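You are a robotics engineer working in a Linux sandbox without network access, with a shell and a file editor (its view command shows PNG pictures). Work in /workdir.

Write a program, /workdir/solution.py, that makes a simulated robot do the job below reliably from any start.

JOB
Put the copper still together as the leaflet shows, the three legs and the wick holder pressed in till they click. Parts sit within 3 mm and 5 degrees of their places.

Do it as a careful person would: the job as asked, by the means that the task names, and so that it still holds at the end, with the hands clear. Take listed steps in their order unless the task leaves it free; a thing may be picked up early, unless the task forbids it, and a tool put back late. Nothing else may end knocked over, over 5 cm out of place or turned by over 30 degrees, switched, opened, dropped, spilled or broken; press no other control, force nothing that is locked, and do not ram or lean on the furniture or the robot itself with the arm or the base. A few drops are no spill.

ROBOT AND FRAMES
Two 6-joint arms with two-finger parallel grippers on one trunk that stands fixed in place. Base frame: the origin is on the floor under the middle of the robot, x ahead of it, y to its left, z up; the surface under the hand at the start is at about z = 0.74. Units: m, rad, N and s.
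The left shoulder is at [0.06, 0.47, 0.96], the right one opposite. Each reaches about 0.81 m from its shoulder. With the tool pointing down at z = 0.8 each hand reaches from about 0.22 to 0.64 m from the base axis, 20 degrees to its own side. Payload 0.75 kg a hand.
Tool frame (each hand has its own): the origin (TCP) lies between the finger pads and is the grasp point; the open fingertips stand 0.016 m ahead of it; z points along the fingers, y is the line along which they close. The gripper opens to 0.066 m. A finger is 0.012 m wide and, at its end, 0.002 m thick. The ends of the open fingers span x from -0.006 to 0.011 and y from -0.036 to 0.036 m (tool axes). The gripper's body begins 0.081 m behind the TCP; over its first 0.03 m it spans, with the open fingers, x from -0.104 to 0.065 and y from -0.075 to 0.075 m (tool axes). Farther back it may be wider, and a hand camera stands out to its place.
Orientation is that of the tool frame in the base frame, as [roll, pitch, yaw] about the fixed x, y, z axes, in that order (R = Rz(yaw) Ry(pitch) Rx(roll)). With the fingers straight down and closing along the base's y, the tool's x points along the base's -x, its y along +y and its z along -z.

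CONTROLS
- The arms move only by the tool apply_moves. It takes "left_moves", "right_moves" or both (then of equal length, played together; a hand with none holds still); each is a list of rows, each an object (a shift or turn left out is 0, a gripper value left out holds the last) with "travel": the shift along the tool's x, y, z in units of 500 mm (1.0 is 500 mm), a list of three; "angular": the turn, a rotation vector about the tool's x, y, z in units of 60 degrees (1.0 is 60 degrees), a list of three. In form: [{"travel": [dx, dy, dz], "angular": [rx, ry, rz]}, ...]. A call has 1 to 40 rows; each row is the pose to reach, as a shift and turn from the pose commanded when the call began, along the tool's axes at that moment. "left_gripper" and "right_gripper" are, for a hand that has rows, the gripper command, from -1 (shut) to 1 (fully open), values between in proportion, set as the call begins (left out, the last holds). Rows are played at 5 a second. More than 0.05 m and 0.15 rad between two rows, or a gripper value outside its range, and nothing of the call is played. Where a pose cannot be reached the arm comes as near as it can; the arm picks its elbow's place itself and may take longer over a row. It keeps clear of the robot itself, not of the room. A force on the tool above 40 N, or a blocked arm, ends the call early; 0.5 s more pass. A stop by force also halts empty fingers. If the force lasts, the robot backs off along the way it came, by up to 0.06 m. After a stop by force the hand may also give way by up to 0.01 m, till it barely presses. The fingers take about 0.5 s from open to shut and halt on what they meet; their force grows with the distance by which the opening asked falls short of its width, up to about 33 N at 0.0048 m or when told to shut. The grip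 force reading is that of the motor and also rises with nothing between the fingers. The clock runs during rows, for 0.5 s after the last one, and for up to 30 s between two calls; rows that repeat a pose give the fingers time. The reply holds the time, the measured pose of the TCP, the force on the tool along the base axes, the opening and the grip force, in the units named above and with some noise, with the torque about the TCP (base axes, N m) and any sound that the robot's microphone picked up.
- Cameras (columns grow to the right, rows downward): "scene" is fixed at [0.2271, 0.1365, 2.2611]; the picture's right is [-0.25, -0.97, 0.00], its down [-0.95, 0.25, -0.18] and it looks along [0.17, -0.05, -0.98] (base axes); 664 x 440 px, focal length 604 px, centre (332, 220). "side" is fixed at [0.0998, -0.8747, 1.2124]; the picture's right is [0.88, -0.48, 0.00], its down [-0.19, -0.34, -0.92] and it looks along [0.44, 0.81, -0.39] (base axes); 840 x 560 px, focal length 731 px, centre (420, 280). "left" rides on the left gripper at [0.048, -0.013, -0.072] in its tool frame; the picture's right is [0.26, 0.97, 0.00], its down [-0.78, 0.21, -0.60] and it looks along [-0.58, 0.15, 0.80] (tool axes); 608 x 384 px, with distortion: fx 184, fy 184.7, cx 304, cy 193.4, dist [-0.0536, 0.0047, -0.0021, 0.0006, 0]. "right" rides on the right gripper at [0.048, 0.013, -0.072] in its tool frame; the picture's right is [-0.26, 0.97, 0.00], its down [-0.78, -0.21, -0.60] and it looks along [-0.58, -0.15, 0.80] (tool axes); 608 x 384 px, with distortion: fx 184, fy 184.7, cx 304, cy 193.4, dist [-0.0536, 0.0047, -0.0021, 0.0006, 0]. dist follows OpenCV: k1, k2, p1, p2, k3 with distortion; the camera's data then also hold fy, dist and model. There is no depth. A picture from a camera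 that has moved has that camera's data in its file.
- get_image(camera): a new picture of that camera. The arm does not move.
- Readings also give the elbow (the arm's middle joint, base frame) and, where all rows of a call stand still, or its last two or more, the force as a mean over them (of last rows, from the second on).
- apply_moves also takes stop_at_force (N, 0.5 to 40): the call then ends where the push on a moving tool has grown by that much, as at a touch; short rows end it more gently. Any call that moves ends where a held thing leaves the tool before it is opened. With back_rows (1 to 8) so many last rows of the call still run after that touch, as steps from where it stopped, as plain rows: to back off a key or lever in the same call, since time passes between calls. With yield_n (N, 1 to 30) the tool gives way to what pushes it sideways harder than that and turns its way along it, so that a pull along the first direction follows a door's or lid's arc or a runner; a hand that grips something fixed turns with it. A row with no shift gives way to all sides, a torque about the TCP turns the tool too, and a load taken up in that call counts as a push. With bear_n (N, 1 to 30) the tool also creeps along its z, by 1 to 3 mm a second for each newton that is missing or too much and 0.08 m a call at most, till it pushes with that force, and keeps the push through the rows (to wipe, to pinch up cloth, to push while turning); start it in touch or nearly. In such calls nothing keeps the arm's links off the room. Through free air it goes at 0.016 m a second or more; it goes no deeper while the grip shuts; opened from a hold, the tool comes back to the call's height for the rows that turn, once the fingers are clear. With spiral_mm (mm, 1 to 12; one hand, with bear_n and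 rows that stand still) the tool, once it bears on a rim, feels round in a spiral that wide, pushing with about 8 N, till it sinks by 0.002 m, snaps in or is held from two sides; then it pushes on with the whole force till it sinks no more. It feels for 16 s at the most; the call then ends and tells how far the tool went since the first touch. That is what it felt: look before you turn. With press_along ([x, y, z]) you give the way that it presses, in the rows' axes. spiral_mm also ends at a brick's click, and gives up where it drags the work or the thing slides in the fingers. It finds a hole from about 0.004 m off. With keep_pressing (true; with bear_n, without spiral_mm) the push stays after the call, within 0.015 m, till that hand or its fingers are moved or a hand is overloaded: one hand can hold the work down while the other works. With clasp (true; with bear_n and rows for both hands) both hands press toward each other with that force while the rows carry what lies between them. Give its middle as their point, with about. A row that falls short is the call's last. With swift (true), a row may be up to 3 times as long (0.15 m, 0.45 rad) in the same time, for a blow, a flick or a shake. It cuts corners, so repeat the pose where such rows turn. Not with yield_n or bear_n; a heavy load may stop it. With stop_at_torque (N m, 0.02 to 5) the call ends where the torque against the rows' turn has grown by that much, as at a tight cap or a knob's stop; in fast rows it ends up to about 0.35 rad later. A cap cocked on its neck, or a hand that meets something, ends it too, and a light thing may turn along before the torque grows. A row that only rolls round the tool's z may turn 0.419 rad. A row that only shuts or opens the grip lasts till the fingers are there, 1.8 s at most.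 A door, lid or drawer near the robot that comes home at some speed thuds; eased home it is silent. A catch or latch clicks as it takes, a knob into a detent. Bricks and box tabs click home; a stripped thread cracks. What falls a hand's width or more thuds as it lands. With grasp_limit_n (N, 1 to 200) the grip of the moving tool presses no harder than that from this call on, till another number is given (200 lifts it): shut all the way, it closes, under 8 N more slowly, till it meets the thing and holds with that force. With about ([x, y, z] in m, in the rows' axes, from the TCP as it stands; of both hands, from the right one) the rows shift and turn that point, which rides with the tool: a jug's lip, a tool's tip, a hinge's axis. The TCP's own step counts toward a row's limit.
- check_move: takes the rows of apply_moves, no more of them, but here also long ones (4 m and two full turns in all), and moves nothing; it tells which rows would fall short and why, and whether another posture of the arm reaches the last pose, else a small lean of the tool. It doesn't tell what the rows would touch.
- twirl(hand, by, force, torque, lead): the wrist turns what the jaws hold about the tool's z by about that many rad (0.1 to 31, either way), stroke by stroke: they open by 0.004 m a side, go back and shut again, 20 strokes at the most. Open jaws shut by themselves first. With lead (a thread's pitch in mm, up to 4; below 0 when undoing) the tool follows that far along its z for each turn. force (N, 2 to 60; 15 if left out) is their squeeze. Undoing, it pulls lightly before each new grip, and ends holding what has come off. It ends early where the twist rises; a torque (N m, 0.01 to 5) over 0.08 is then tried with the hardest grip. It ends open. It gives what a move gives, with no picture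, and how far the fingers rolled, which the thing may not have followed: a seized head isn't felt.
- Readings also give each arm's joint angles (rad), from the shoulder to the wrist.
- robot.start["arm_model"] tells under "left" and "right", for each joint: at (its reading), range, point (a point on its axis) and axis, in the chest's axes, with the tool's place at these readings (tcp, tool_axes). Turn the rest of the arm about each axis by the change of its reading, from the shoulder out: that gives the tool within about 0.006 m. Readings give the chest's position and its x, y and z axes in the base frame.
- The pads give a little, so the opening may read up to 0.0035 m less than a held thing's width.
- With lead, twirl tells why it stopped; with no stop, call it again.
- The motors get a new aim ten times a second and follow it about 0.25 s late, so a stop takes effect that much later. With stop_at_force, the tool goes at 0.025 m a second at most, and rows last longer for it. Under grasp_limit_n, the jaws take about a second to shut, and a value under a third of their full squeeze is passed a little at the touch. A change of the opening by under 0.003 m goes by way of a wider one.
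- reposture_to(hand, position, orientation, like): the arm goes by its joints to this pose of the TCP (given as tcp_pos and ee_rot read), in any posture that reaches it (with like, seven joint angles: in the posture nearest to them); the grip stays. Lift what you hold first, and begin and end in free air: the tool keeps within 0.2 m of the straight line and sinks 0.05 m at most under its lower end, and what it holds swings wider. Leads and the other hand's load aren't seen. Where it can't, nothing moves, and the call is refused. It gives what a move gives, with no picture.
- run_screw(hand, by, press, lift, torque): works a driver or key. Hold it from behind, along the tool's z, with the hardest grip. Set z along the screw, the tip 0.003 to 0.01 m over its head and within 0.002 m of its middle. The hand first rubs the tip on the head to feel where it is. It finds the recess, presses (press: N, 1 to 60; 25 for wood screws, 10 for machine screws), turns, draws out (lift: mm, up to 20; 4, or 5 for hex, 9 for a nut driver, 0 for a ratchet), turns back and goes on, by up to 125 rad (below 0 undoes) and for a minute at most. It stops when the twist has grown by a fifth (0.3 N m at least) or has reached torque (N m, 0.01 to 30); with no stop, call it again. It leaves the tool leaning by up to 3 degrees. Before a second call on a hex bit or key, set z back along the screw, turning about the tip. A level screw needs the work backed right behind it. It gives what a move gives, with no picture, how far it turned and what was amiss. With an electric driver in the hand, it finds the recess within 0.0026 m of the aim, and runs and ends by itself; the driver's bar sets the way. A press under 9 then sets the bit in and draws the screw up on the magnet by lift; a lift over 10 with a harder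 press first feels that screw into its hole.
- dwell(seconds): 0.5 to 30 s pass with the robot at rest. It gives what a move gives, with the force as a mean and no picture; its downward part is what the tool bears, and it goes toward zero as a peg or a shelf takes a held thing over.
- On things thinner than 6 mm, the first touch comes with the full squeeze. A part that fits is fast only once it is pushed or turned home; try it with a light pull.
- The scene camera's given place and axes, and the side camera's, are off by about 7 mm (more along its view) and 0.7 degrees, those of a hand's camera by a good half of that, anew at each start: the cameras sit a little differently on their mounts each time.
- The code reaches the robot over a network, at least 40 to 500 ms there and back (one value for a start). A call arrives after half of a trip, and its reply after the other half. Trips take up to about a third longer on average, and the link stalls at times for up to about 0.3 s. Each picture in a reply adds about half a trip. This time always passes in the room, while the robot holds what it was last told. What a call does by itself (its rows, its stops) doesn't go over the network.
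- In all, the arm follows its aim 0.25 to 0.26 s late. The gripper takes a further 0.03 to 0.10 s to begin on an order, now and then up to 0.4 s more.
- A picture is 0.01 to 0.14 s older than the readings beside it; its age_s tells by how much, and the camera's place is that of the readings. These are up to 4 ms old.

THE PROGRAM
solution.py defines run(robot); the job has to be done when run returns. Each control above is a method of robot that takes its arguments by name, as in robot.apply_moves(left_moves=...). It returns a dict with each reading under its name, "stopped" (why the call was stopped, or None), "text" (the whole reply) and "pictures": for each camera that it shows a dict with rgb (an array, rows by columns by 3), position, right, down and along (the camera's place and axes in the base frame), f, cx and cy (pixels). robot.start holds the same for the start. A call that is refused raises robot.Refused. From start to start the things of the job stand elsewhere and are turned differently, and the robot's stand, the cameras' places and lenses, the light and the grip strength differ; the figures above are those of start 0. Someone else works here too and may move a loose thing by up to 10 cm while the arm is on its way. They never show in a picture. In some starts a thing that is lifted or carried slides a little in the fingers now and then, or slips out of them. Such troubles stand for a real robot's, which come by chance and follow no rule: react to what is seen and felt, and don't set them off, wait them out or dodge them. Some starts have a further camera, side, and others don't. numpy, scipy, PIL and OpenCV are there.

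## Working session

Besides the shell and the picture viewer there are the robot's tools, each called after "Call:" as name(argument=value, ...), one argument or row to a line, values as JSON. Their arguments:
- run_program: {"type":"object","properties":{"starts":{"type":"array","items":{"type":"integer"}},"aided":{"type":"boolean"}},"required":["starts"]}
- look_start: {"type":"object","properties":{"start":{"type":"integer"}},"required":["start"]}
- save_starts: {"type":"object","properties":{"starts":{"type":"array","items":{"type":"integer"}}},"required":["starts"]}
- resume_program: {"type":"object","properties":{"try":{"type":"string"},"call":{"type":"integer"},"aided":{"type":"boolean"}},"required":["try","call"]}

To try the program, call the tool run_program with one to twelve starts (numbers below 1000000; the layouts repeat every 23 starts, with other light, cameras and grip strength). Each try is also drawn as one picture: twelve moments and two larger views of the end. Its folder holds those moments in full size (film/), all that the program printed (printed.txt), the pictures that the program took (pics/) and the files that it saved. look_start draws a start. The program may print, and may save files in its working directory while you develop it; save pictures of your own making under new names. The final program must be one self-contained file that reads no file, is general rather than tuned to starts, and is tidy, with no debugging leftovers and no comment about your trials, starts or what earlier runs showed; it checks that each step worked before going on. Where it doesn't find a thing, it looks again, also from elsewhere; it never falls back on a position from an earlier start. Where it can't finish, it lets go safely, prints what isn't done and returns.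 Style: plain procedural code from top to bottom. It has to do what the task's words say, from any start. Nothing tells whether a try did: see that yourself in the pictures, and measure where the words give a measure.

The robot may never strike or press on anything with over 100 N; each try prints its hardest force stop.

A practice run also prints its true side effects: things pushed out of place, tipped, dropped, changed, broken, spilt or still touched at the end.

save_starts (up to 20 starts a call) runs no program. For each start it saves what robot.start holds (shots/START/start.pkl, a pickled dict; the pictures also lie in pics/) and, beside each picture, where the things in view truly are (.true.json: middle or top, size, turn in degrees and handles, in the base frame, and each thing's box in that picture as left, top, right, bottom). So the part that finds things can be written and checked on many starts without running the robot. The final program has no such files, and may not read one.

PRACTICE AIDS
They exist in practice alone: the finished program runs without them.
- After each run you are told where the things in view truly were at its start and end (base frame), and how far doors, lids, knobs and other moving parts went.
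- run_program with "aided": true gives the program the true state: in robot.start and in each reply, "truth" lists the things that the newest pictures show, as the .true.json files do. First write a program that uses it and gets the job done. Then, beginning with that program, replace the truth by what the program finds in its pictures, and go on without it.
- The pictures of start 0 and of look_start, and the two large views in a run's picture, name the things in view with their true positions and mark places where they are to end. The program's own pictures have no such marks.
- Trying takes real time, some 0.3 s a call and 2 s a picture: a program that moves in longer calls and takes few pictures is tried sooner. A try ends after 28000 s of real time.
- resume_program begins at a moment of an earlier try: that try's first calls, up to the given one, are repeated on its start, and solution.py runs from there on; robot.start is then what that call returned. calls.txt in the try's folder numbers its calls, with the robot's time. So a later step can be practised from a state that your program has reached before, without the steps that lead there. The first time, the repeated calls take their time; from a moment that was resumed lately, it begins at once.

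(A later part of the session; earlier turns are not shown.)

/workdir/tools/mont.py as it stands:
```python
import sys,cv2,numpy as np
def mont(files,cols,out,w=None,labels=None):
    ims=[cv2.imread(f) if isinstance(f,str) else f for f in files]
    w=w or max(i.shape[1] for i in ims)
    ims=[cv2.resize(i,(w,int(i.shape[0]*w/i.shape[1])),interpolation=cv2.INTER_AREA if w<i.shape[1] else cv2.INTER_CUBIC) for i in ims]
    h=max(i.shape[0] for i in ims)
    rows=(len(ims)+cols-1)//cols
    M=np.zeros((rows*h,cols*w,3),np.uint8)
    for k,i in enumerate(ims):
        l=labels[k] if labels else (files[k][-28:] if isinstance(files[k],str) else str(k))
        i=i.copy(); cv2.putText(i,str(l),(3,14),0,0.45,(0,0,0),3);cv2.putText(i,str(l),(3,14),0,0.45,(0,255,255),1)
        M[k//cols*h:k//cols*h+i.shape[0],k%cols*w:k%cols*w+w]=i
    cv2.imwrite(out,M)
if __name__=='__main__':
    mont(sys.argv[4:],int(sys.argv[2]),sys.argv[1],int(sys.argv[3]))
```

```bash
cd /workdir; cat src/g_move.py
```

```text
# ---------------------------------------------------------------- moving the arms
# Friction leaves each joint behind its AIM by some slack, on the side it came from, so the aims lead by as much.

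BAND, EASE = np.array([2.2, 3.5, 5.3, 3, 3.7, 3.3]) * 1e-3, np.array([1, 0.7, 2.5, 2, 3, 3]) * 1e-3
SAG = np.array([0, 10, 2, 0, 4, 0]) * 1e-3
MOUNT = {'left': frame((0.0483, -0.0128, -0.0727), rot((-0.5437, -0.4187, 1.2642))),
         'right': frame((0.0482, 0.0129, -0.0724), rot((-0.4481, -0.5824, 1.7593)))}
STIFFNESS = np.array([150, 240, 240, 25, 90, 10])
AIM, BIAS, READ, CLICKED = {}, {}, {}, set()


def slack(q):
    """How far friction holds each joint back; the shoulder's grows with the arm's reach."""
    out = np.linalg.norm(apply(links(q)[1], Z * FOREARM)[..., :2], axis=-1, keepdims=True)
    return BAND + 0.034 * out * np.eye(6)[1]


def listen(reply):
    if 'snap' in reply.get('text', ''):
        CLICKED.update(name for name in map(held, HANDS) if name in CLICKING)
    return reply


def note(reply):
    """Takes in the readings of a reply."""
    listen(reply)
    for hand in HANDS:
        roll, pitch, yaw = reply[hand + '_ee_rot']
        READ[hand] = frame(reply[hand + '_tcp_pos']) @ about(2, yaw) @ about(1, pitch) @ about(0, roll)
        q = joints_for(inv(SHOULDER[hand]) @ READ[hand] @ screw(BIAS[hand]))
        if np.isnan(q).any():
            q = np.delete(reply[hand + '_joint angles'], 2) * ([-1, 1, 1, -1, 1, -1] if hand == 'left' else 1)
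        if np.abs(q - JOINTS.get(hand, q)).max() > 0.005:
            loosen(hand, np.abs(q - JOINTS[hand]).max())
        JOINTS[hand], OPENING[hand] = q, reply[hand + '_opening']
        if held(hand) and OPENING[hand] < 0.0025:
            forget(held(hand))
    return reply


def send(robot, hand, aims, **options):
    """Plays rows through some joint aims."""
    for k in range(0, len(aims), 40):
        rows = [dict(travel=(D[:3, 3] / 0.5).tolist(), angular=(rotvec(D[:3, :3]) / (60 * DEG)).tolist())
                for D in inv(links(AIM[hand] - SAG)[2]) @ links(np.array(aims[k:k + 40]) - SAG)[2]]
        reply = note(robot.apply_moves(**{hand + '_moves': rows}, **options))
        AIM[hand] = aims[k + len(rows) - 1]
        if reply['stopped']:
            AIM[hand] = JOINTS[hand] + SAG
            break
    return reply


def follow(robot, hand, postures, touching=False, **options):
    """Takes an arm through some postures, first taking up the slack of the joints that turn back."""
    postures = np.vstack([JOINTS[hand], postures])
    if not np.isfinite(postures).all():
        return dict(stopped='out of reach', text='')
    k = np.arange(len(postures))
    lead = slack(postures) * np.tanh((postures[np.minimum(k + 2, k[-1])] - postures[np.maximum(k - 4, 0)]) / EASE)
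    aims = postures + lead
    aims = np.vstack([AIM[hand], aims[int(np.abs(aims[0] - AIM[hand]).max() < 0.009):]])
    while stride(hand, aims).max() > 0.042:
        step, u = spread(np.ceil(stride(hand, aims) / 0.04 + 1e-6).astype(int))
        aims = np.vstack([aims[0], aims[step] + (u + 0.5 / np.bincount(step)[step])[:, None] * np.diff(aims, axis=0)[step]])
    reply = send(robot, hand, [*aims[1:], aims[-1]], **options)
    if not touching:
        # Part of any miss is chance and passes, so after a short move only part of it is laid to the aim.
        AIM[hand] = AIM[hand] + min(1, 0.4 + 3 * np.ptp(postures, axis=0).max()) * (JOINTS[hand] + lead[-1] - AIM[hand])
    return reply


def glide(robot, hand, T, step=0.008, **options):
    """Takes the tool along a straight line."""
    start = world(hand)
    count = int(max(np.linalg.norm((T - start)[:3, 3]), 0.15 * np.linalg.norm(rotvec(inv(start)[:3, :3] @ T[:3, :3]))) / step) + 1
    return follow(robot, hand, reach(hand, np.array([blend(start, T, (k + 1) / count) for k in range(count)])), **options)


def go(robot, hand, goal):
    """Takes an arm to a posture round whatever is in the way."""
    if np.abs(goal - JOINTS[hand]).max() < 0.02:
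        return True
    way = find_way(hand, goal)
    return way is not None and not follow(robot, hand, way)['stopped']


def travel(robot, hand, goal, *then):
    """Like go, but the other arm is sent home if it bars the way or the postures that are to follow."""
    postures, points = np.array([goal, *then]), hand_skin(0.066, held(hand))
    if not np.isfinite(postures).all():
        return False
    maps = heights(things(), other(hand), [JOINTS[other(hand)]])
    alone = clearance(heights(things()), hand, postures, points)
    if np.any(clearance(maps, hand, postures, points) < np.minimum(alone, 0.017) - 0.001) or find_way(hand, goal) is None:
        go(robot, other(hand), HOME[other(hand)])
    return go(robot, hand, goal)


def grip(robot, hand, opening):
    """Sets the fingers while the arm holds still, and waits until they have opened that far or have shut and stand still."""
    for _ in range(5):
        before = OPENING[hand]
        reply = send(robot, hand, [AIM[hand]] * 2, **{hand + '_gripper': float(opening / 0.033 - 1)})
        if abs(OPENING[hand] - opening) < 0.002 or opening == 0 and abs(OPENING[hand] - before) < 0.001:
            break
    return reply


def push(robot, hand, point, force):
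    """Leads the joints by as much as makes the tool push straight down on a point with that force."""
    give = joint_twists(JOINTS[hand]).T @ np.r_[-Z, cross(point - SHOULDER[hand][:3, 3], -Z)] * force / STIFFNESS
    aim = JOINTS[hand] + give + slack(JOINTS[hand]) * np.tanh(give / EASE)
    return send(robot, hand, [(AIM[hand] + aim) / 2, aim, aim, aim])


def withdraw(robot, hand, rise=0.05):
    """Lifts what a hand holds, or lifts it clear of what is between its open fingers, as far as the arm reaches."""
    way = way_up(held(hand)) if held(hand) else way_out(world(hand))
    for share in (1, 0.7, 0.4):
        T = frame(share * rise * way) @ world(hand)
        if allowed(reach(hand, T)):
            return glide(robot, hand, T)
    return follow(robot, hand, [raised(hand, JOINTS[hand], rise)])


# ---------------------------------------------------------------- looking

ASIDE = {hand: HOME[hand] * [-1.2, 1, 1, 1, 1, 1] for hand in HANDS}
TOUR = ((0.45, 0.2), (0.6, 0.16), (0.68, 0.38), (0.52, 0.42), (0.34, 0.42), (0.34, 0.14), (0.46, 0.02))
MISSES, USUAL, DONE = {}, {}, set()


def snap(robot, camera):
    """A new view. A hand's picture also gives that hand's pose more finely than the readings do."""
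    picture = listen(robot.get_image(camera=camera))['pictures'][camera]
    if camera in HANDS:
        T = camera_pose(picture) @ inv(MOUNT[camera])
        BIAS[camera] = 0.5 * (BIAS[camera] + twist_of(inv(READ[camera]) @ T))
        q = joints_for(inv(SHOULDER[camera]) @ T)
        JOINTS[camera] = q if np.isfinite(q).all() else JOINTS[camera]
    elif camera + ' eye' not in POSE:
        enter(camera + ' eye', camera_pose(picture), (5, 5, 8), 0.6)
    return make_view(camera, picture)


def seek(views, name):
    """Lets a thing be farther off, in the ways that it can move, and searches for it. Gives its entries among the errors."""
    if PARENT[name] in HANDS:
        doubt(name, (5, 1, 5), (2, 8, 2), inv(POSE[name]) @ frame(PINCH))
    else:
        doubt(name, *(((2, 2, 0), 1) if name in DONE else (4, 8) if name in PARTS else ((6, 6, 0), (0, 0, 3))))
    names = [part for part in things() if rides_with(part, name)]
    trials = [best_fit(views, names, 10, (18, 10, 5, 3))]
    for slide in (-12, -8, -4, 4, 8) if name in PARTS and name not in DONE else ():
        x = np.zeros(len(COV))
        x[SLOT[name]][:3] = slide * MM * world(name)[2, :3]
        trials.append(fit(views, names, (7, 4, 3), x))
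    return max(trials, key=lambda result: result['score'])['x'][SLOT[name]]


def look(robot, cameras, keen=(), tries=1):
    """Takes pictures and brings the model into line with them. The things in keen get a wider search if they don't fit.
    Gives the share of each thing's edges that was found."""
    views, names = [snap(robot, camera) for camera in cameras], [name for name in things() if name != 'leaflet']
    result = best_fit(views, names, tries, (6, 3) if tries == 1 else (9, 5, 3))
    for name in keen:
        if result['match'].get(name, 1) < max(0.35, 0.85 * USUAL.get(name, 0.5)) and result['count'][name] > 25:
            kept, x = COV.copy(), result['x'].copy()
            x[SLOT[name]] = seek(views, name)
            wider = fit(views, names, (4, 3), x)
            trace('wider', name, result['match'][name], wider['match'].get(name), wider['score'] - result['score'])
            if wider['match'].get(name, 0) > max(0.43, result['match'][name] + 0.05) and wider['score'] > result['score']:
                result = wider
            else:
                COV[:] = kept
    for name, match in accept(result)['match'].items():
        if result['count'][name] > 50 and match < 0.24:
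            MISSES[name] = MISSES.get(name, 0) + 1
        elif result['count'][name] > 50 and match > 0.36:
            MISSES[name], USUAL[name] = 0, max(match, 0.9 * USUAL.get(name, 0))
    return result['match']


def look_at(robot, hand, point, fars=(0.15, 0.2, 0.27), downs=(20, 35, 50), unlike=()):
    """Brings a hand's camera where it sees a point well, from another side than some given eyes.
    A part that is missing may stand anywhere, so the hand keeps above its height."""
    tallest = max([2 * MIDDLE[name][2] for name in PARTS if name not in POSE], default=0)
    q, eyes, merit = lookouts(hand, point, fars, downs, np.maximum(heights(), np.float32(TABLE + tallest)))
    if len(q):
        near = [name for name in things() if name in PARTS and np.linalg.norm(centre(name) - point) < 0.02]
        bodies = [(SOLIDS[name], world(name)) for name in things() if name not in near and PARENT[name] != hand]
        merit += 4 * visible(bodies, point + 0.012 * np.array([Z, X, -X, Y, -Y]), eyes) - 6 * np.linalg.norm(eyes - point, axis=1)
        for eye in unlike:
            merit += 2.5 * np.minimum(angle(eyes - point, eye - point), 0.7)
    return any(travel(robot, hand, q[k]) for k in np.argsort(-merit)[:3])


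def nearer(point):
    return HANDS[int(point[1] < 0)]


def views_of(robot, hand, points, fars, downs, gauged=True):
    """A hand's view of each of some points, each from another side than the one before."""
    eyes = []
    for point in points:
        if look_at(robot, hand, point, fars, downs, eyes):
            view = snap(robot, hand)
            if gauged:
                accept(best_fit([view], things(), 3, (10, 6, 3)))
            eyes = [world(hand + ' eye')[:3, 3]]
            yield view


def tour(hand):
    return [np.array([x, y if hand == 'left' else -y, TABLE + 0.03]) for x, y in TOUR]


def examine(robot, name, T):
    """Looks from near at a place where a part may be, and takes it into the model if it is there."""
    point = apply(T, MIDDLE[name])
    views = list(views_of(robot, nearer(point), [point] * 3, SIZE[name] + np.array([0.125, 0.155, 0.19]), (15, 30, 42)))
    recognise(name, views, [unroll(view) for view in views], BENCH[np.linalg.norm(BENCH - point[:2], axis=1) < 0.1], [T], True, 15)


def overviews(robot, views):
    """Ever more views of the bench: those at hand, then one from above, then each hand's of its half."""
    if views:
        yield views
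    for hand in HANDS:
        travel(robot, hand, ASIDE[hand])
    views = [snap(robot, 'scene')]
    yield views
    for hand in HANDS:
        views = views + list(views_of(robot, hand, tour(hand), (0.26, 0.32), (5, 18, 32)))
        travel(robot, hand, ASIDE[hand])
        yield views


def find(robot, name, views=()):
    """Looks for a thing anew all over the bench, and for a part from near wherever it seems to be."""
    riders, tried = {part: POSE[part] for part in things() if PARENT[part] == name}, []
    for lost in (*riders, name):
        forget(lost)
    MISSES[name] = 0
    for views in overviews(robot, views):
        sheets = [unroll(view) for view in views]
        if name not in PARTS:
            recognise(name, views, sheets, BENCH, enough=10 if len(views) == 1 else 30)
        for evidence, _, T in ranked(search(name, views, sheets, BENCH, True)) if name in PARTS else ():
            if name not in POSE and evidence > 0 and sum(np.linalg.norm(T[:3, 3] - P) < 0.04 for P in tried) < 1 + (evidence > 10):
                tried += [T[:3, 3]] * (1 + (len(views) > 1))
                trace('examine', name, evidence, T[:3, 3] * 1000, len(views))
                examine(robot, name, T)
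        if name in POSE:
            for part, T in riders.items():
                enter(part, T, 1, 1, name)
            return True
    return False


def confirm(robot, name):
    """Looks from two sides, if need be, whether a thing is where the model has it."""
    point, eyes = centre(name), []
    fars, downs = ((0.15, 0.2, 0.27), (20, 35, 50, 65)) if name in PARTS else ((0.26, 0.32), (5, 18, 32))
    for _ in range(2):
        if look_at(robot, nearer(point), point, fars, downs, eyes):
            eyes.append(world(nearer(point) + ' eye')[:3, 3])
            if look(robot, [nearer(point)], [name]).get(name, 0) > 0.33:
                return True
    return False


def review(robot):
    """Takes a closer look at the things whose edges were missed, and looks for those that are gone."""
    for name in things():
        if name in POSE and MISSES.get(name, 0) > (name in PARTS):
            trace('review', name, MISSES[name])
            place = POSE[name], 1, 1, PARENT[name]
            if not confirm(robot, name) and find(robot, name):
                DONE.discard(name)
            elif name not in POSE and (name in DONE or name in FURNITURE):
                enter(name, *place)  # it is nowhere else, so it is taken to be hidden
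            MISSES[name] = 0


def begin(robot):
    """Sets up the model with what is known of any such robot, and swings the arms out of the view from above."""
    for hand in HANDS:
        enter(hand + ' root', SHOULDER[hand], (5, 2, 1.5), (0.3, 0.6, 0.1))
        enter(hand + ' joints', np.zeros(6), (12, 8, 8), (1.8, 1.5, 2.2), hand + ' root')
        enter(hand + ' flange', EYE, 1, 0.4, hand + ' joints')
        enter(hand, EYE, 0.4, 0.09, hand + ' flange')
        enter(hand + ' eye', MOUNT[hand], (3, 3, 4.5), 0.3, hand)
        BIAS[hand] = np.zeros(6)
    note(robot.start)
    for hand in HANDS:
        AIM[hand] = JOINTS[hand]
        follow(robot, hand, [raised(hand, JOINTS[hand], 0.05), np.r_[JOINTS[hand][:1], HOME[hand][1:]], ASIDE[hand]], **{hand + '_gripper': 1})


def sketch(view):
    """Takes the large things into the model anew from a view from above."""
    for name in ('base', *FURNITURE):
        forget(name)
    sheets = [unroll(view)]
    for name in ('base', *FURNITURE):
        evidence, _, T = ranked(search(name, [view], sheets, BENCH))[0]
        if evidence > 4:
            enter(name, T, (20, 20, 0.2), (0.05, 0.05, 3))
    accept(fit([view], things(), (4, 3)))


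def gauge_camera(hand, views):
    """Learns from a hand's views of its fingers, the trays and the base how its arm and camera are off.
    Each view alone makes a guess, and the guess that suits all of them best is taken."""
    floors = [name for name in FLOORS if name in POSE]
    accept(best_fit(views[:2], [hand + ' finger', hand + ' thumb'], 8, (14, 8, 5, 3)))
    guesses = [best_fit([view], floors, 6, (24, 14, 8))['x'] for view in views]
    result = max((fit(views, floors, (14, 8, 5, 3), x) for x in guesses), key=lambda result: result['score'])
    trace('gauge', hand, result['score'], {k: round(v, 2) for k, v in result['match'].items()})
    accept(result)


def sort_out(views):
    """Makes sense of the views from a tour of the bench, the last of which is from above."""
    sketch(views[-1])
    for hand in HANDS:
        if own := [view for view in views if view['eye'] == hand + ' eye']:
            gauge_camera(hand, own)
    if 'leaflet' in POSE:
        doubt('leaflet', (12, 12, 0), (0, 0, 3))
        accept(best_fit(views, ['leaflet'], 4, (14, 8, 5, 3)))
    sheets = [unroll(view) for view in views]
    for name in FLOORS:
        guesses = [world(name) @ at(x, y) for x, y in ((0, 0), (9, 0), (-9, 0), (0, 9), (0, -9)) if name in POSE]
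        recognise(name, views, sheets, BENCH, guesses)
    for name in sorted(PARTS, key=lambda part: (part not in HOLDERS, -SIZE[part])):
        recognise(name, views, sheets, BENCH, [world(tray) @ T for tray, T in HOLDERS.get(name, ()) if tray in POSE])


def survey(robot):
    """Looks over the bench from above and with each hand, and finds the things on it."""
    sketch(snap(robot, 'scene'))
    views = []
    for hand in HANDS:
        views += views_of(robot, hand, tour(hand), (0.3, 0.34), (5, 18, 32), gauged=False)
        travel(robot, hand, ASIDE[hand])
    views.append(snap(robot, 'scene'))
    sort_out(views)
    for name in ('base', *PARTS):
        if name not in POSE:
            find(robot, name, views)
```

```bash
cd /workdir; cat src/h_job.py; cat tools/devtail.py; cat tools/drops.py
```

```text
# ---------------------------------------------------------------- taking a part

def pick(robot, name, plan):
    """Takes a part as planned, from where it rests or from the other hand, and lifts it."""
    hand, G, width = plan['hand'], plan['grip'], plan['width']
    giver = PARENT[name] in HANDS and PARENT[name]

    def above(rise):
        T = squared(world(name)) @ G
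        T[:3, 3] = apply(world(name), apply(G, PINCH)) - T[:3, :3] @ PINCH + rise * way_out(T)
        return T

    def miss():
        return twist_of(frame(-PINCH) @ inv(world(hand)) @ above(0) @ frame(PINCH))

    over, down = reach(hand, above(0.05)), reach(hand, above(0))
    opening = opening_at(hand, down, name, width)
    grip(robot, hand, opening)
    if not (go(robot, hand, over) if giver else travel(robot, hand, over, down)) or name not in POSE:
        return False
    if PARENT[name] == 'base':
        hand_over(name, None)
    doubt(name, 1, 1.5)
    match = look(robot, [hand], [name], 3).get(name, 0)
    trace('pick', name, match, miss() * 1000)
    if match < 0.3:
        MISSES[name] = 2
        return False
    down = reach(hand, above(0))
    if not allowed(down, 0.012) or clearance(heights([name]), hand, down[None], hand_skin(opening))[0] < -0.001:
        return False
    glide(robot, hand, above(0.024))
    for attempt in range(4):
        match = look(robot, [hand], [name]).get(name, 0)
        if name not in POSE:
            return False
        trace('pick', name, match, miss() * 1000)
        if attempt == 3 or np.all(np.abs(miss()[:3]) < [1.3 * MM, 1.3 * MM, 1.6 * MM]):
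            break
        glide(robot, hand, above(0))
    in_hand = frame(PINCH) @ screw(miss() * [1, 0, 1, 0, 1, 0]) @ frame(-PINCH) @ inv(G)
    reply = grip(robot, hand, 0)
    trace('shut', OPENING[hand] * 1000, reply[hand + '_grip_force'])
    if abs(OPENING[hand] - width + 0.0012) > 0.004:
        grip(robot, hand, opening)
        withdraw(robot, hand)
        if name in POSE:
            doubt(name, 2, 4)
        return False
    enter(name, in_hand, 1, 2, hand)
    CLICKED.discard(name)
    if giver:
        grip(robot, giver, openings(OPENING[giver])[0])
        withdraw(robot, giver)
        go(robot, giver, HOME[giver])
    else:
        withdraw(robot, hand)
    if held(hand):
        match = look(robot, [hand], [name], 3).get(name, 0)
        trace('lifted', OPENING[hand] * 1000, match, twist_of(frame(-PINCH) @ POSE[name] @ inv(in_hand) @ frame(PINCH)) * 1000)
    return held(hand) == name


# ---------------------------------------------------------------- putting it down

def watch(robot, name, feet, postures):
    """Brings the free hand where it sees a part's feet from the side while the other works there in some postures."""
    hand, point = PARENT[name], feet.mean(0)
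    free = other(hand)
    q, eyes, merit = lookouts(free, point, (0.13, 0.16, 0.2, 0.25, 0.32), (45, 58, 70), heights((), hand, [JOINTS[hand], *postures]))
    if len(q):
        bodies = [(SOLIDS[thing], world(thing)) for thing in things() if thing not in (name, STEPS[name][0])]
        bodies += arm_bodies(hand, {hand: postures[0]}, OPENING[hand]).values()
        own = world(hand + ' eye', {hand: postures[0]})[:3, 3]
        merit += 5 * visible(bodies, np.resize(feet, (6, 3)) + 0.012 * np.array([Z, 2 * Z, X + Z, Z - X, Y + Z, Z - Y]), eyes)
        merit += 2 * np.sin(angle(eyes - point, own - point)) - 14 * np.linalg.norm(eyes - feet[:, None], axis=2).max(0)
    return any(go(robot, free, q[k]) for k in np.argsort(-merit)[:3])


def offset(name, goal, up=0):
    """How far a part's feet, or points up from them, are beside and above their places at a goal, and how far it leans."""
    goal = nearest_turn(name, goal)
    gap = apply(world(name), FEET[name] + up) - apply(goal, FEET[name] + up)
    return np.linalg.norm(gap[:, :2], axis=1).max(), gap[:, 2].max(), angle(world(name)[:3, 2], goal[:3, 2])


def nearest_turn(name, goal):
    """The goal, turned about its axis as the part is, as far as that makes no difference."""
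    if name in ROUND:
        return frame(goal[:3, 3], swing(world(name)[:3, 2], goal[:3, 2]) @ world(name)[:3, :3])
    return max(goal @ likenesses(name), key=lambda T: T[:3, 0] @ world(name)[:3, 0])


def bring(robot, hand, name, goal, height, **options):
    """Takes the held part to that height above a goal."""
    if not held(hand):
        return dict(stopped='nothing held', text='')
    return glide(robot, hand, frame(Z * height) @ nearest_turn(name, goal) @ inv(POSE[name]), **options)


def lower(robot, hand, name, goal):
    """Lowers the held part in steps until it is down at the goal or two steps in a row fall short."""
    stalls = 0
    while held(hand) and name not in CLICKED and stalls < 2 and (height := offset(name, goal)[1]) > 0.0005:
        step = min(height + 0.002, 0.011 if 0.015 < height < STEPS[name][2] * MM - 0.003 else 0.007)
        reply = bring(robot, hand, name, goal, height - step, step=0.004, touching=True)
        trace('down', name in POSE and twist_of(inv(nearest_turn(name, goal)) @ world(name)) * 1000, (AIM[hand] - JOINTS[hand]) * 1000, reply.get(hand + '_wrist_force'))
        stalls = stalls + 1 if held(hand) and height - offset(name, goal)[1] < 0.3 * step else 0


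def carry(robot, hand, name, goal, depth):
    """Takes the held part to hover over a goal, with the free hand watching if it is to go in somewhere.
    Gives the cameras to look with, or nothing if it failed."""
    turns = likenesses(name)
    if name in ROUND and goal[2, 2] < 0.99:
        turns = about(2, np.arange(72) * 5 * DEG)
    T = goal @ turns @ inv(POSE[name])
    merit = grip_merits(hand, T, OPENING[hand], heights(), depth + 0.022)
    if not np.isfinite(merit.max()):
        trace('no room to place')
        return []
    rises = depth + 0.022, depth + 0.004, 0, 0.055
    postures = reach(hand, np.array([frame(Z * rise) @ T[merit.argmax()] for rise in rises]))
    postures = postures[allowed(postures)]
    if not travel(robot, hand, *postures) or not held(hand):
        return []
    return [hand] + [other(hand)] * (depth > 0 and watch(robot, name, apply(goal, FEET[name]) + Z * depth, postures[1:]))


def let_go(robot, hand, name, parent):
    """Eases off, opens the fingers and draws back."""
    follow(robot, hand, [JOINTS[hand]], touching=True)
    if held(hand):
        hand_over(name, parent)
        doubt(name, 1, 2)
    grip(robot, hand, opening_at(hand, JOINTS[hand], name, OPENING[hand] + 0.0012))
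    withdraw(robot, hand, 0.045)


def put_by(robot, hand, name, pose):
    """Sets the held part down on a free spot."""
    if carry(robot, hand, name, pose, 0):
        doubt(name, 1, 3)
        for height in (0.012, 0.007, 0.005):
            look(robot, [hand], [name], 3)
            bring(robot, hand, name, pose, height)
        lower(robot, hand, name, frame(-Z * 0.002) @ pose)
        let_go(robot, hand, name, None)
        if name in POSE and look(robot, [hand], [name], 4).get(name, 0) < 0.36:
            MISSES[name] = 2


def gauge(robot, cameras, name, tries=1):
    """Looks at a part and its seat. Gives its offset from there, endless if either is lost."""
    support = STEPS[name][0]
    if name in POSE:
        doubt(name, 0.4, 1)
        doubt('base', (0.3, 0.3, 0), (0, 0, 0.1))
        if support != 'base':
            doubt(support, (0.3, 0.3, 0), 0.2)
        match = look(robot, cameras, dict.fromkeys(['base', support, name]), tries)
        trace('check', *[round(match.get(n, -1), 2) for n in (name, support, 'base')], twist_of(inv(nearest_turn(name, seat(name))) @ world(name)) * 1000)
    lost = name not in POSE or any(MISSES.get(thing, 0) > 1 for thing in ('base', support, name))
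    return (np.inf,) * 3 if lost else offset(name, seat(name))


def fit_in(robot, hand, name):
    """Puts the held part on its seat and lets go; it stays in the hand if it won't go in."""
    depth = STEPS[name][2] * MM
    cameras = carry(robot, hand, name, seat(name), depth)
    if not cameras:
        return
    doubt(name, 1, 3)
    beside, height, _ = gauge(robot, cameras, name, 4)
    for attempt in range(6):
        for near in np.array([1.1, 1.2, 1.5, 1.8]) * MM:
            if beside == np.inf or beside < near and height < depth + 0.013 or height < depth - 0.003:
                break
            bring(robot, hand, name, seat(name), max(depth + 0.005, height - 0.012))
            beside, height, _ = gauge(robot, cameras, name)
        if beside == np.inf:
            break
        lower(robot, hand, name, frame(level(attempt * 2.4) * MM * (attempt > 1)) @ seat(name))
        beside, height, _ = gauge(robot, cameras, name)
        for force in (6, 10, 14, 18) if name in CLICKING else (5,):
            if beside < 0.002 and name not in CLICKED and (height > 0.0015 or name in CLICKING):
                reply = push(robot, hand, world(name)[:3, 3], force)
                trace('push', force, reply[hand + '_wrist_force'], (AIM[hand] - JOINTS[hand]) * 1000)
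                beside, height, _ = gauge(robot, cameras, name)
        if name in CLICKED or height < (0.0015 if attempt < 2 else 0.003 if attempt < 4 else depth - 0.004):
            let_go(robot, hand, name, 'base')
            if name in CLICKED and name in POSE:
                enter(name, inv(world('base')) @ nearest_turn(name, seat(name)), 0.5, 1, 'base')
            beside, height, lean = gauge(robot, cameras, name, 4)
            trace('PLACED', name, beside * 1000, height * 1000, lean / DEG, name in POSE and twist_of(inv(world('base')) @ world(name))[:3] * 1000, name in POSE and twist_of(inv(world(STEPS[name][0])) @ world(name))[:3] * 1000)
            return
        if beside < np.inf:
            bring(robot, hand, name, seat(name), height + 0.002 if height < depth - 0.005 else depth + 0.004)
            beside, height, _ = gauge(robot, cameras, name)
    if held(hand):
        withdraw(robot, hand, max(0.01, depth + 0.02 - offset(name, seat(name))[1]))


# ---------------------------------------------------------------- the job

def seated(name):
    """Whether a part sits as the leaflet shows. One whose click wasn't heard must be right down after the hardest push."""
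    if name not in POSE or PARENT[name] in HANDS or MISSES.get(name, 0) > 1:
        return False
    beside, height, lean = offset(name, seat(name), MIDDLE[name] * (name in ROUND))
    return beside < 0.0035 and height < (0.0013 if name in CLICKING and name not in CLICKED else 0.003) and lean < 5 * DEG


def set_down(robot, hand, steady=True):
    """Puts by whatever a hand still holds."""
    name = held(hand)
    for pose in resting_poses(name, heights(), steady=steady) if name else ():
        if held(hand):
            put_by(robot, hand, name, pose)


def advance(robot, name):
    """One move toward seating a part: clearing the way, putting it by or holding it out for a better grip, or seating it."""
    plan = plan_carry(name)
    if plan is None and PARENT[name] in HANDS:
        fit_in(robot, PARENT[name], name)
    elif plan is None:
        for blocker in in_the_way(name):
            if plan is None and (plan := plan_carry(blocker, [centre(name), seat(name)[:3, 3]])):
                name = blocker
    if plan and pick(robot, name, plan):
        if plan['halfway'] is None:
            fit_in(robot, plan['hand'], name)
        elif not plan.get('held_out'):
            put_by(robot, plan['hand'], name, plan['halfway'])
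        elif carry(robot, plan['hand'], name, frame(-0.022 * Z) @ plan['halfway'], 0):
            return
    for hand in HANDS:
        set_down(robot, hand)
    if plan and name not in POSE:
        withdraw(robot, plan['hand'])
        grip(robot, plan['hand'], 0.066)
    review(robot)


def inspect(robot):
    """Looks the whole still over from several sides."""
    for name in DONE:
        doubt(name, 0.7, 1)
    for hand, top, middle in (('left', 'onion head', 'burner'), ('right', 'coil', 'bottle')):
        for name in (middle, top):
            if name in POSE and look_at(robot, hand, centre(name), (0.2, 0.25, 0.3), (50, 60, 70)):
                look(robot, [hand], tries=3)
        travel(robot, hand, HOME[hand])
    review(robot)
    for name in STEPS:
        trace('FINAL', name, name in DONE and np.array(offset(name, seat(name))) * [1000, 1000, 57.3], MISSES.get(name), USUAL.get(name))


def assemble(robot):
    """Works through the steps in their order, with a limited number of moves for each."""
    moves = dict.fromkeys(STEPS, 0)
    while 'base' in POSE and (name := next((name for name in STEPS if name not in DONE), None)) and moves[name] < 10:
        moves[name] += 1
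        if seated(name):
            hand_over(name, 'base')
            DONE.add(name)
            if len(DONE) == len(STEPS):
                inspect(robot)
        elif name in POSE:
            trace('STEP', name)
            advance(robot, name)
        elif not find(robot, name):
            moves[name] += 5


def run(robot):
    begin(robot)
    survey(robot)
    assemble(robot)
    finish(robot)


def finish(robot):
    """Leaves the hands empty and clear, and tells what isn't done."""
    for hand in HANDS:
        set_down(robot, hand, steady=False)
        travel(robot, hand, HOME[hand])
    if left := [name for name in STEPS if name not in DONE]:
        print('Not in place:', ', '.join(left))


# ---- DEV
import ctypes, pickle, time, os, sys, traceback
_c = ctypes.CDLL(None); _c.mallopt(-3, 1 << 25); _c.mallopt(-1, 1 << 26)
cv2.setNumThreads(1)
np.set_printoptions(precision=1, suppress=True, linewidth=200)
DEV = dict(n=0, pic=0, t0=time.time(), clock=0, truth=None)
def trace(*a):
    with open('trace.txt', 'a') as f: print(f"[{DEV['n']} p{DEV['pic']} {DEV['clock']:.0f}s]", *[round(x, 2) if isinstance(x, float) else x for x in a], file=f)
def dump(*item):
    with open('log.pkl', 'ab') as f: pickle.dump(item, f)
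def state():
    return dict(POSE=dict(POSE), PARENT=dict(PARENT), SLOT=dict(SLOT), COV=COV[:6 * len(SLOT), :6 * len(SLOT)].copy(), JOINTS=dict(JOINTS), OPENING=dict(OPENING), AIM=dict(AIM), MISSES=dict(MISSES), BIAS=dict(BIAS), USUAL=dict(USUAL), READ=dict(READ), CLICKED=set(CLICKED), DONE=set(DONE))
class Spy:
    def __init__(s, r): s.r = r; s.start = r.start; s.Refused = r.Refused
    def __getattr__(s, k):
        def f(**a):
            g = getattr(s.r, k)(**a); DEV['n'] += 1; DEV['clock'] = g.get('clock', DEV['clock']); DEV['truth'] = g.get('truth') or DEV['truth']
            if k == 'get_image' and 'heard' in g['text']: trace('REPLY pic', [l for l in g['text'].split('\n') if 'heard' in l])
            if k != 'get_image':
                dump('call', DEV['n'], k, a, {x: y for x, y in g.items() if x != 'pictures'})
                extra = [l for l in g['text'].split('\n') if not l.startswith(('left_', 'right_', 'clock', 'chest', 'left joints', 'right joints', 'stops so far'))]
                if extra or g['stopped']: trace('REPLY', extra)
            return g
        return f
_snap, _accept, _follow, _run, _advance = snap, accept, follow, run, advance
def advance(robot, name):
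    dump('step', DEV['n'], name, state(), DEV['pic'], DEV['clock']); return _advance(robot, name)
def resumed(robot):
    if robot.start.get('clock', 0) < 1: return False
    st, n = pickle.load(open('/workdir/resume.pkl', 'rb')); DEV['n'] = n
    for k, v in st.items():
        if k == 'COV': COV[:len(v), :len(v)] = v
        else: globals()[k].update(v)
    note(robot.start); return True
def snap(robot, camera):
    v = _snap(robot, camera); DEV['pic'] += 1; v['id'] = DEV['pic']
    cv2.imwrite(f"v{v['id']:03d}.png", v['rgb'][..., ::-1], [cv2.IMWRITE_PNG_COMPRESSION, 1])
    dump('view', DEV['n'], {k: x for k, x in v.items() if k != 'rgb'}, state(), DEV['truth']); return v
def accept(result, *a, **k):
    r = _accept(result, *a, **k); dump('fit', DEV['n'], DEV['pic'], dict(POSE), dict(PARENT), r['match'], r['count']); return r
def follow(robot, hand, postures, *a, **k):
    q0, a0 = JOINTS[hand], AIM[hand] - JOINTS[hand]; r = _follow(robot, hand, postures, *a, **k)
    dump('follow', DEV['n'], hand, q0, a0, np.array(postures), JOINTS[hand], a, k); return r
def run(robot):
    try: (assemble(Spy(robot)), finish(Spy(robot))) if resumed(robot) else _run(Spy(robot))
    except BaseException: print(traceback.format_exc()[-900:])
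    dump('end', DEV['n'], state())
    import resource; print(f"calls {DEV['n']} pics {DEV['pic']} cpu {time.process_time():.0f} wall {time.time() - DEV['t0']:.0f} mem {resource.getrusage(0).ru_maxrss >> 10}")


# ---- DEV: made-up drops, to exercise the recovery
_pick0, _follow0, DROP = pick, follow, dict(rng=None, kind=None, n={})
def pick(robot, name, plan):
    if DROP['rng'] is None: DROP['rng'] = np.random.default_rng(int(abs(robot.start['left_tcp_pos'][0]) * 1e4)); DROP['first'] = DROP['rng'].integers(0, 9)
    r = DROP['rng']; DROP['kind'] = None
    if list(STEPS).index(name) >= DROP['first'] and DROP['n'].get(name, 0) < 1 and name not in LEGS[1:] and r.random() < 0.5:
        DROP['kind'] = 'lift' if r.random() < 0.4 else 'way'
    return _pick0(robot, name, plan)
def follow(robot, hand, postures, *a, **k):
    name = held(hand)
    if name and not a and not k and (DROP['kind'] == 'lift' or DROP['kind'] == 'way' and len(postures) > 12):
        j = len(postures) - 2 if DROP['kind'] == 'lift' else int(DROP['rng'].uniform(0.1, 0.6) * len(postures))
        _follow0(robot, hand, postures[:j]); trace('DROP', name, DROP['kind'], centre(name) * 1000); DROP['kind'] = None; DROP['n'][name] = 1
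        forget(name)
        _follow0(robot, hand, postures[j:j + 4], **{hand + '_gripper': float(min(1, (OPENING[hand] + 0.012) / 0.033 - 1))})
        grip(robot, hand, 0)
        return dict(stopped='left the tool', text='')
    return _follow0(robot, hand, postures, *a, **k)
```

```bash
cd /workdir/tools; cat q1.py; cat core.py; cat p3.py; cat x3.py; cat sub.py
```

```text
# q1.py RUNS : old and new loaded ways
from core import *
import core
def stats(hand,q):
    name=held(hand);P=apply(tool_at(hand,q)@POSE[name],MIDDLE[name]);maps=heights((),other(hand),[JOINTS[other(hand)]])
    g=clearance(maps,hand,q,hand_skin(OPENING[hand],name));n=len(q)
    return [n,100*np.mean(P[:,2]-TABLE),100*np.mean(P[:n//2,2]-TABLE),100*np.mean(maps[cells(P)][:,-1]>TABLE+0.03),100*np.mean(within_bench()[cells(P)]<0),1000*g[3:-3].min(),np.linalg.norm(np.diff(P,axis=0),axis=1).sum()*100]
A=[];ims=[]
for r in sys.argv[1:]:
    R=readlog(r);pic=None
    for l in R['L']:
        if l[0]=='view': pic=l[2]['id']
        if l[0]=='follow' and len(l[5])>12 and pic and not l[7] and not l[8]:
            atpic(R,pic);h=l[2]
            if held(h) and np.abs(JOINTS[h]-l[3]).max()<0.02:
                JOINTS[other(h)]=HOME[other(h)];t=time.time();w=find_way(h,l[5][-1]);t=time.time()-t
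                if w is None: print('none',held(h));continue
                a,b=stats(h,l[5]),stats(h,w);A.append([a,b]);print(f'{r} {held(h):12s} {h:5s} {t:.1f}s',np.round(a).astype(int),np.round(b).astype(int))
                m=heights()[...,0];im=cv2.cvtColor(np.uint8(np.clip((m-TABLE)*1500+60,0,255)),cv2.COLOR_GRAY2BGR)
                for q,c in ((l[5],(0,0,255)),(w,(0,255,0))):
                    P=apply(tool_at(h,q)@POSE[held(h)],MIDDLE[held(h)])
                    for k,p in enumerate(P):
                        i,j=cells(p);cv2.circle(im,(int(j),int(i)),2,c,-1);cv2.circle(im,(int(150+k*8),int(600-(p[2]-TABLE)*400)),2,c,-1)
                ims.append(cv2.putText(im[160:600,150:750].copy(),held(h),(5,20),0,0.7,(255,255,0)))
print(np.mean(A,0))
mont(ims[:20],4,'/workdir/v/a.png',380)
import sys,pickle,json,glob,time,os
sys.path[:0]=['/workdir/tools']
import ctypes;_c=ctypes.CDLL(None);_c.mallopt(-3,1<<25);_c.mallopt(-1,1<<28)
from geo import pics,load
from mont import mont
for f in sorted(glob.glob('/workdir/src/[a-h]_*.py')): exec(compile(open(f).read(),f,'exec'))
np.set_printoptions(precision=2,suppress=True,linewidth=170)
from scipy.spatial.transform import Rotation
FULL={'still base':'base','spirit burner':'burner','pot ring':'ring','copper pot':'pot','herb grid':'grid','herb column':'column','onion head':'onion head','catch bottle':'bottle','porcelain funnel':'funnel','cooler bracket':'bracket','cooling pot':'cooling pot','cooling coil':'coil','swan neck pipe':'pipe','thermometer':'thermometer','wick holder':'wick holder','stand leg':'first leg'}
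def true_pose(t):
    n=FULL[t['name']];T=frame(t['centre'],rot(Z*np.radians(t['yaw'])))
    return T@frame([0,-0.0135 if n=='bracket' else 0,-t['size'][2]/2])
def drawn(view,names=None,scale=1,gamma=0.8,bodies=None,box=None):
    v=posed(view);B=bodies or scenery(v);names=[n for n in (names or things()) if n in B and (n not in SOLIDS or in_sight(v,B,n))]
    im=(255*(v['rgb'][...,::-1]/255)**gamma).astype(np.uint8);o=np.zeros(2)
    if box is not None:
        c,size=box;u=project(v,c);r=max(12,size/2/np.linalg.norm(c-v['T'][:3,3])*v['f'][0]/max(0.5,unit(c-v['T'][:3,3])@v['T'][:3,2]));n=scale;s=n/(2*r);f=-1 if v['T'][2,1]>0 else 1
        M=np.array([[s*f,0,n/2-s*f*u[0]],[0,s*f,n/2-s*f*u[1]]]);sz=(n,n)
    else: M=np.array([[scale,0,(scale-1)/2],[0,scale,(scale-1)/2]],float);sz=tuple((v['size']*scale).astype(int))
    im=cv2.warpAffine(im,M,sz,flags=cv2.INTER_CUBIC)
    if names:
        for u in edges_in(v,B,names,3)[1]@M[:,:2].T+M[:,2]: cv2.circle(im,(int(u[0]*16),int(u[1]*16)),14,(255,60,0),-1,cv2.LINE_AA,4)
    return im
MOUNT={'left':frame([.0483,-.0128,-.0727],rot([-.5437,-.4187,1.2642])),'right':frame([.0482,.0129,-.0724],rot([-.4481,-.5824,1.7593]))}
def boot(r):
    POSE.clear();PARENT.clear();SLOT.clear();COV[:]=0
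    for h in HANDS:
        enter(h+' root',SHOULDER[h],(5,2,1.5),(0.3,0.6,0.1));enter(h+' joints',np.zeros(6),(12,8,8),(1.8,1.5,2.2),h+' root')
        enter(h+' flange',EYE,1,0.4,h+' joints');enter(h,EYE,0.35,0.08,h+' flange');enter(h+' eye',MOUNT[h],(3,3,4.5),0.3,h)
    setr(r)
def setr(r):
    for h in HANDS:
        JOINTS[h]=joints_for(inv(SHOULDER[h])@frame(r[h+'_tcp_pos'],Rotation.from_euler('xyz',r[h+'_ee_rot']).as_matrix()));OPENING[h]=r[h+'_opening']
def logview(p):
    setr(p['r'])
    if p['cam'] in HANDS: JOINTS[p['cam']]=joints_for(inv(SHOULDER[p['cam']])@camera_pose(p)@inv(MOUNT[p['cam']]))
    return make_view(p['cam'],p)
def sd(name,rel=None,point=None):
    B=basis(name)-basis(rel);c=centre(name) if point is None and name in SOLIDS else (world(name)[:3,3] if point is None else point)
    B=adjoint(frame(-c))@B;return np.sqrt(np.diag(B@COV@B.T))*([1000]*3+[57.3]*3)
def short(d): return ' '.join(f"{k[:7]}:{v:.2f}" for k,v in d.items())
def trace(*a): print(*a)
def rundir(r): return sorted(glob.glob(f'/workdir/runs/{r}' if '_' in r else f'/workdir/runs/*_start{r}'))[-1]
def readlog(r):
    d=rundir(r);L=[]
    with open(d+'/log.pkl','rb') as f:
        while 1:
            try: L.append(pickle.load(f))
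            except Exception: break
    V={l[2]['id']:l for l in L if l[0]=='view'};F={l[2]:l for l in L if l[0]=='fit'}
    return dict(dir=d,L=L,V=V,F=F)
def restore(st):
    for k in ('POSE','PARENT','SLOT','JOINTS','OPENING','AIM','BIAS','MISSES'): globals()[k].clear();globals()[k].update(st.get(k,{}))
    n=len(st['COV']);COV[:]=0;COV[:n,:n]=st['COV']
def getview(R,i): return dict(R['V'][i][2],rgb=np.ascontiguousarray(cv2.imread(f"{R['dir']}/v{i:03d}.png")[...,::-1]))
def atpic(R,i,after=True):
    restore(R['V'][i][3]);k=[j for j in R['F'] if i<=j<=i+1]
    if after and k: POSE.clear();POSE.update(R['F'][min(k)][3]);PARENT.update(R['F'][min(k)][4])
    return getview(R,i)
def atstep(r,name,k=0):
    R=readlog(r);l=[l for l in R['L'] if l[0]=='step' and l[2]==name][k];restore(l[3]);DONE.clear();DONE.update(l[3].get('DONE',()));return R,l
# p3.py N parts... : planner play-through from made-up drops
from core import *
import core
core.trace=lambda *a:None
RUNS=['020_start69','020_start75','020_start80','020_start84','019_start53','019_start66','020_start56','020_start70']
cache='/tmp/steps.pkl'
if os.path.exists(cache): ST=pickle.load(open(cache,'rb'))
else:
    ST={}
    for r in RUNS:
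        for l in readlog(r)['L']:
            if l[0]=='step': ST.setdefault((r,l[2]),l[3])
    pickle.dump(ST,open(cache,'wb'))
def dropped(name,tilt,rng):
    c=centre(name);maps=heights([name])
    for _ in range(300):
        spot=c[:2]+rng.normal(size=2)*0.04
        if np.linalg.norm(spot-[0.06,0.47*np.sign(spot[1])])>0.66 or spot[0]<0.27: continue
        pose=frame([*spot,ground(spot)+rest_height(name,tilt)])@about(2,rng.uniform(0,6.28))@about(0,tilt)@frame(-MIDDLE[name]);P=apply(pose,SKIN[name])
        if np.all(P[:,2]>maps[cells(P)][:,0]-0.001): return pose
def play(name):
    log=[]
    for k in range(6):
        mover=name;plan=plan_carry(name)
        if plan is None:
            for b in in_the_way(name):
                if plan is None and (plan:=plan_carry(b,[centre(name),seat(name)[:3,3]])): mover=b
        if plan is None: return log+['FAIL']
        if plan['halfway'] is None: return log+['ok']
        if plan.get('held_out'): return log+['hand','ok']
        POSE[mover]=plan['halfway'];log.append(('' if mover==name else mover[:3])+f"{angle(plan['halfway'][:3,2],Z)/DEG:.0f}")
    return log+['FAIL']
if __name__=='__main__':
  N=int(sys.argv[1])
  for name in [n for n in PARTS if n not in LEGS[1:] and (len(sys.argv)<3 or any(n.startswith(a) for a in sys.argv[2:]))]:
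    for tilt in other_rests(name)+([np.pi] if name=='ring' else []):
        rng=np.random.default_rng(3);out=[];t0=time.time()
        for k in range(N):
            restore(ST[RUNS[k%len(RUNS)],name]);pose=dropped(name,tilt,rng)
            if pose is not None: POSE[name]=pose;out.append('>'.join(play(name)))
        print(name,round(tilt/DEG),out,f'{(time.time()-t0)/N:.0f}s',flush=True)
from core import *
for d in sorted(glob.glob('/workdir/runs/0[12]*_*')):
    if not os.path.exists(d+'/trace.txt') or 'left the tool' not in open(d+'/trace.txt').read(): continue
    R=readlog(os.path.basename(d));step=None;out=None
    for l in R['L']:
        if l[0]=='step': step=l[2]
        if l[0]=='call' and 'left the tool' in (l[4]['stopped'] or ''):
            h='left' if 'left_moves' in l[3] else 'right';print(os.path.basename(d),l[1],step,l[4][h+'_tcp_pos']);out=step
        if l[0]=='view' and out and l[4]:
            for t in l[4]:
                if FULL.get(t['name'])==out: print('     ->',t['centre'],t.get('tilt'));out=None
def sub(path, old, new, count=1):
    path='/workdir/'+path; s=open(path).read(); assert old in s, (path, old); open(path,'w').write(s.replace(old,new,count))
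def between(path, a, b, new):
    path='/workdir/'+path; s=open(path).read(); i=s.index(a); j=s.index(b,i+1) if b else len(s); open(path,'w').write(s[:i]+new+s[j:])
```

```bash
cd /workdir; ls runs/021_start89 | head -30; ls runs/021_start89/*.png | wc -l; du -sh runs; df -h . | tail -1
```

```text
calls.txt
film
film.png
log.pkl
pics
printed.txt
solution.py
trace.txt
v001.png
v002.png
v003.png
v004.png
v005.png
v006.png
v007.png
v008.png
v009.png
v010.png
v011.png
v012.png
v013.png
v014.png
v015.png
v016.png
v017.png
v018.png
v019.png
v020.png
v021.png
v022.png
57
13G	runs
/dev/vda        252G   15G   67G  19% /
```

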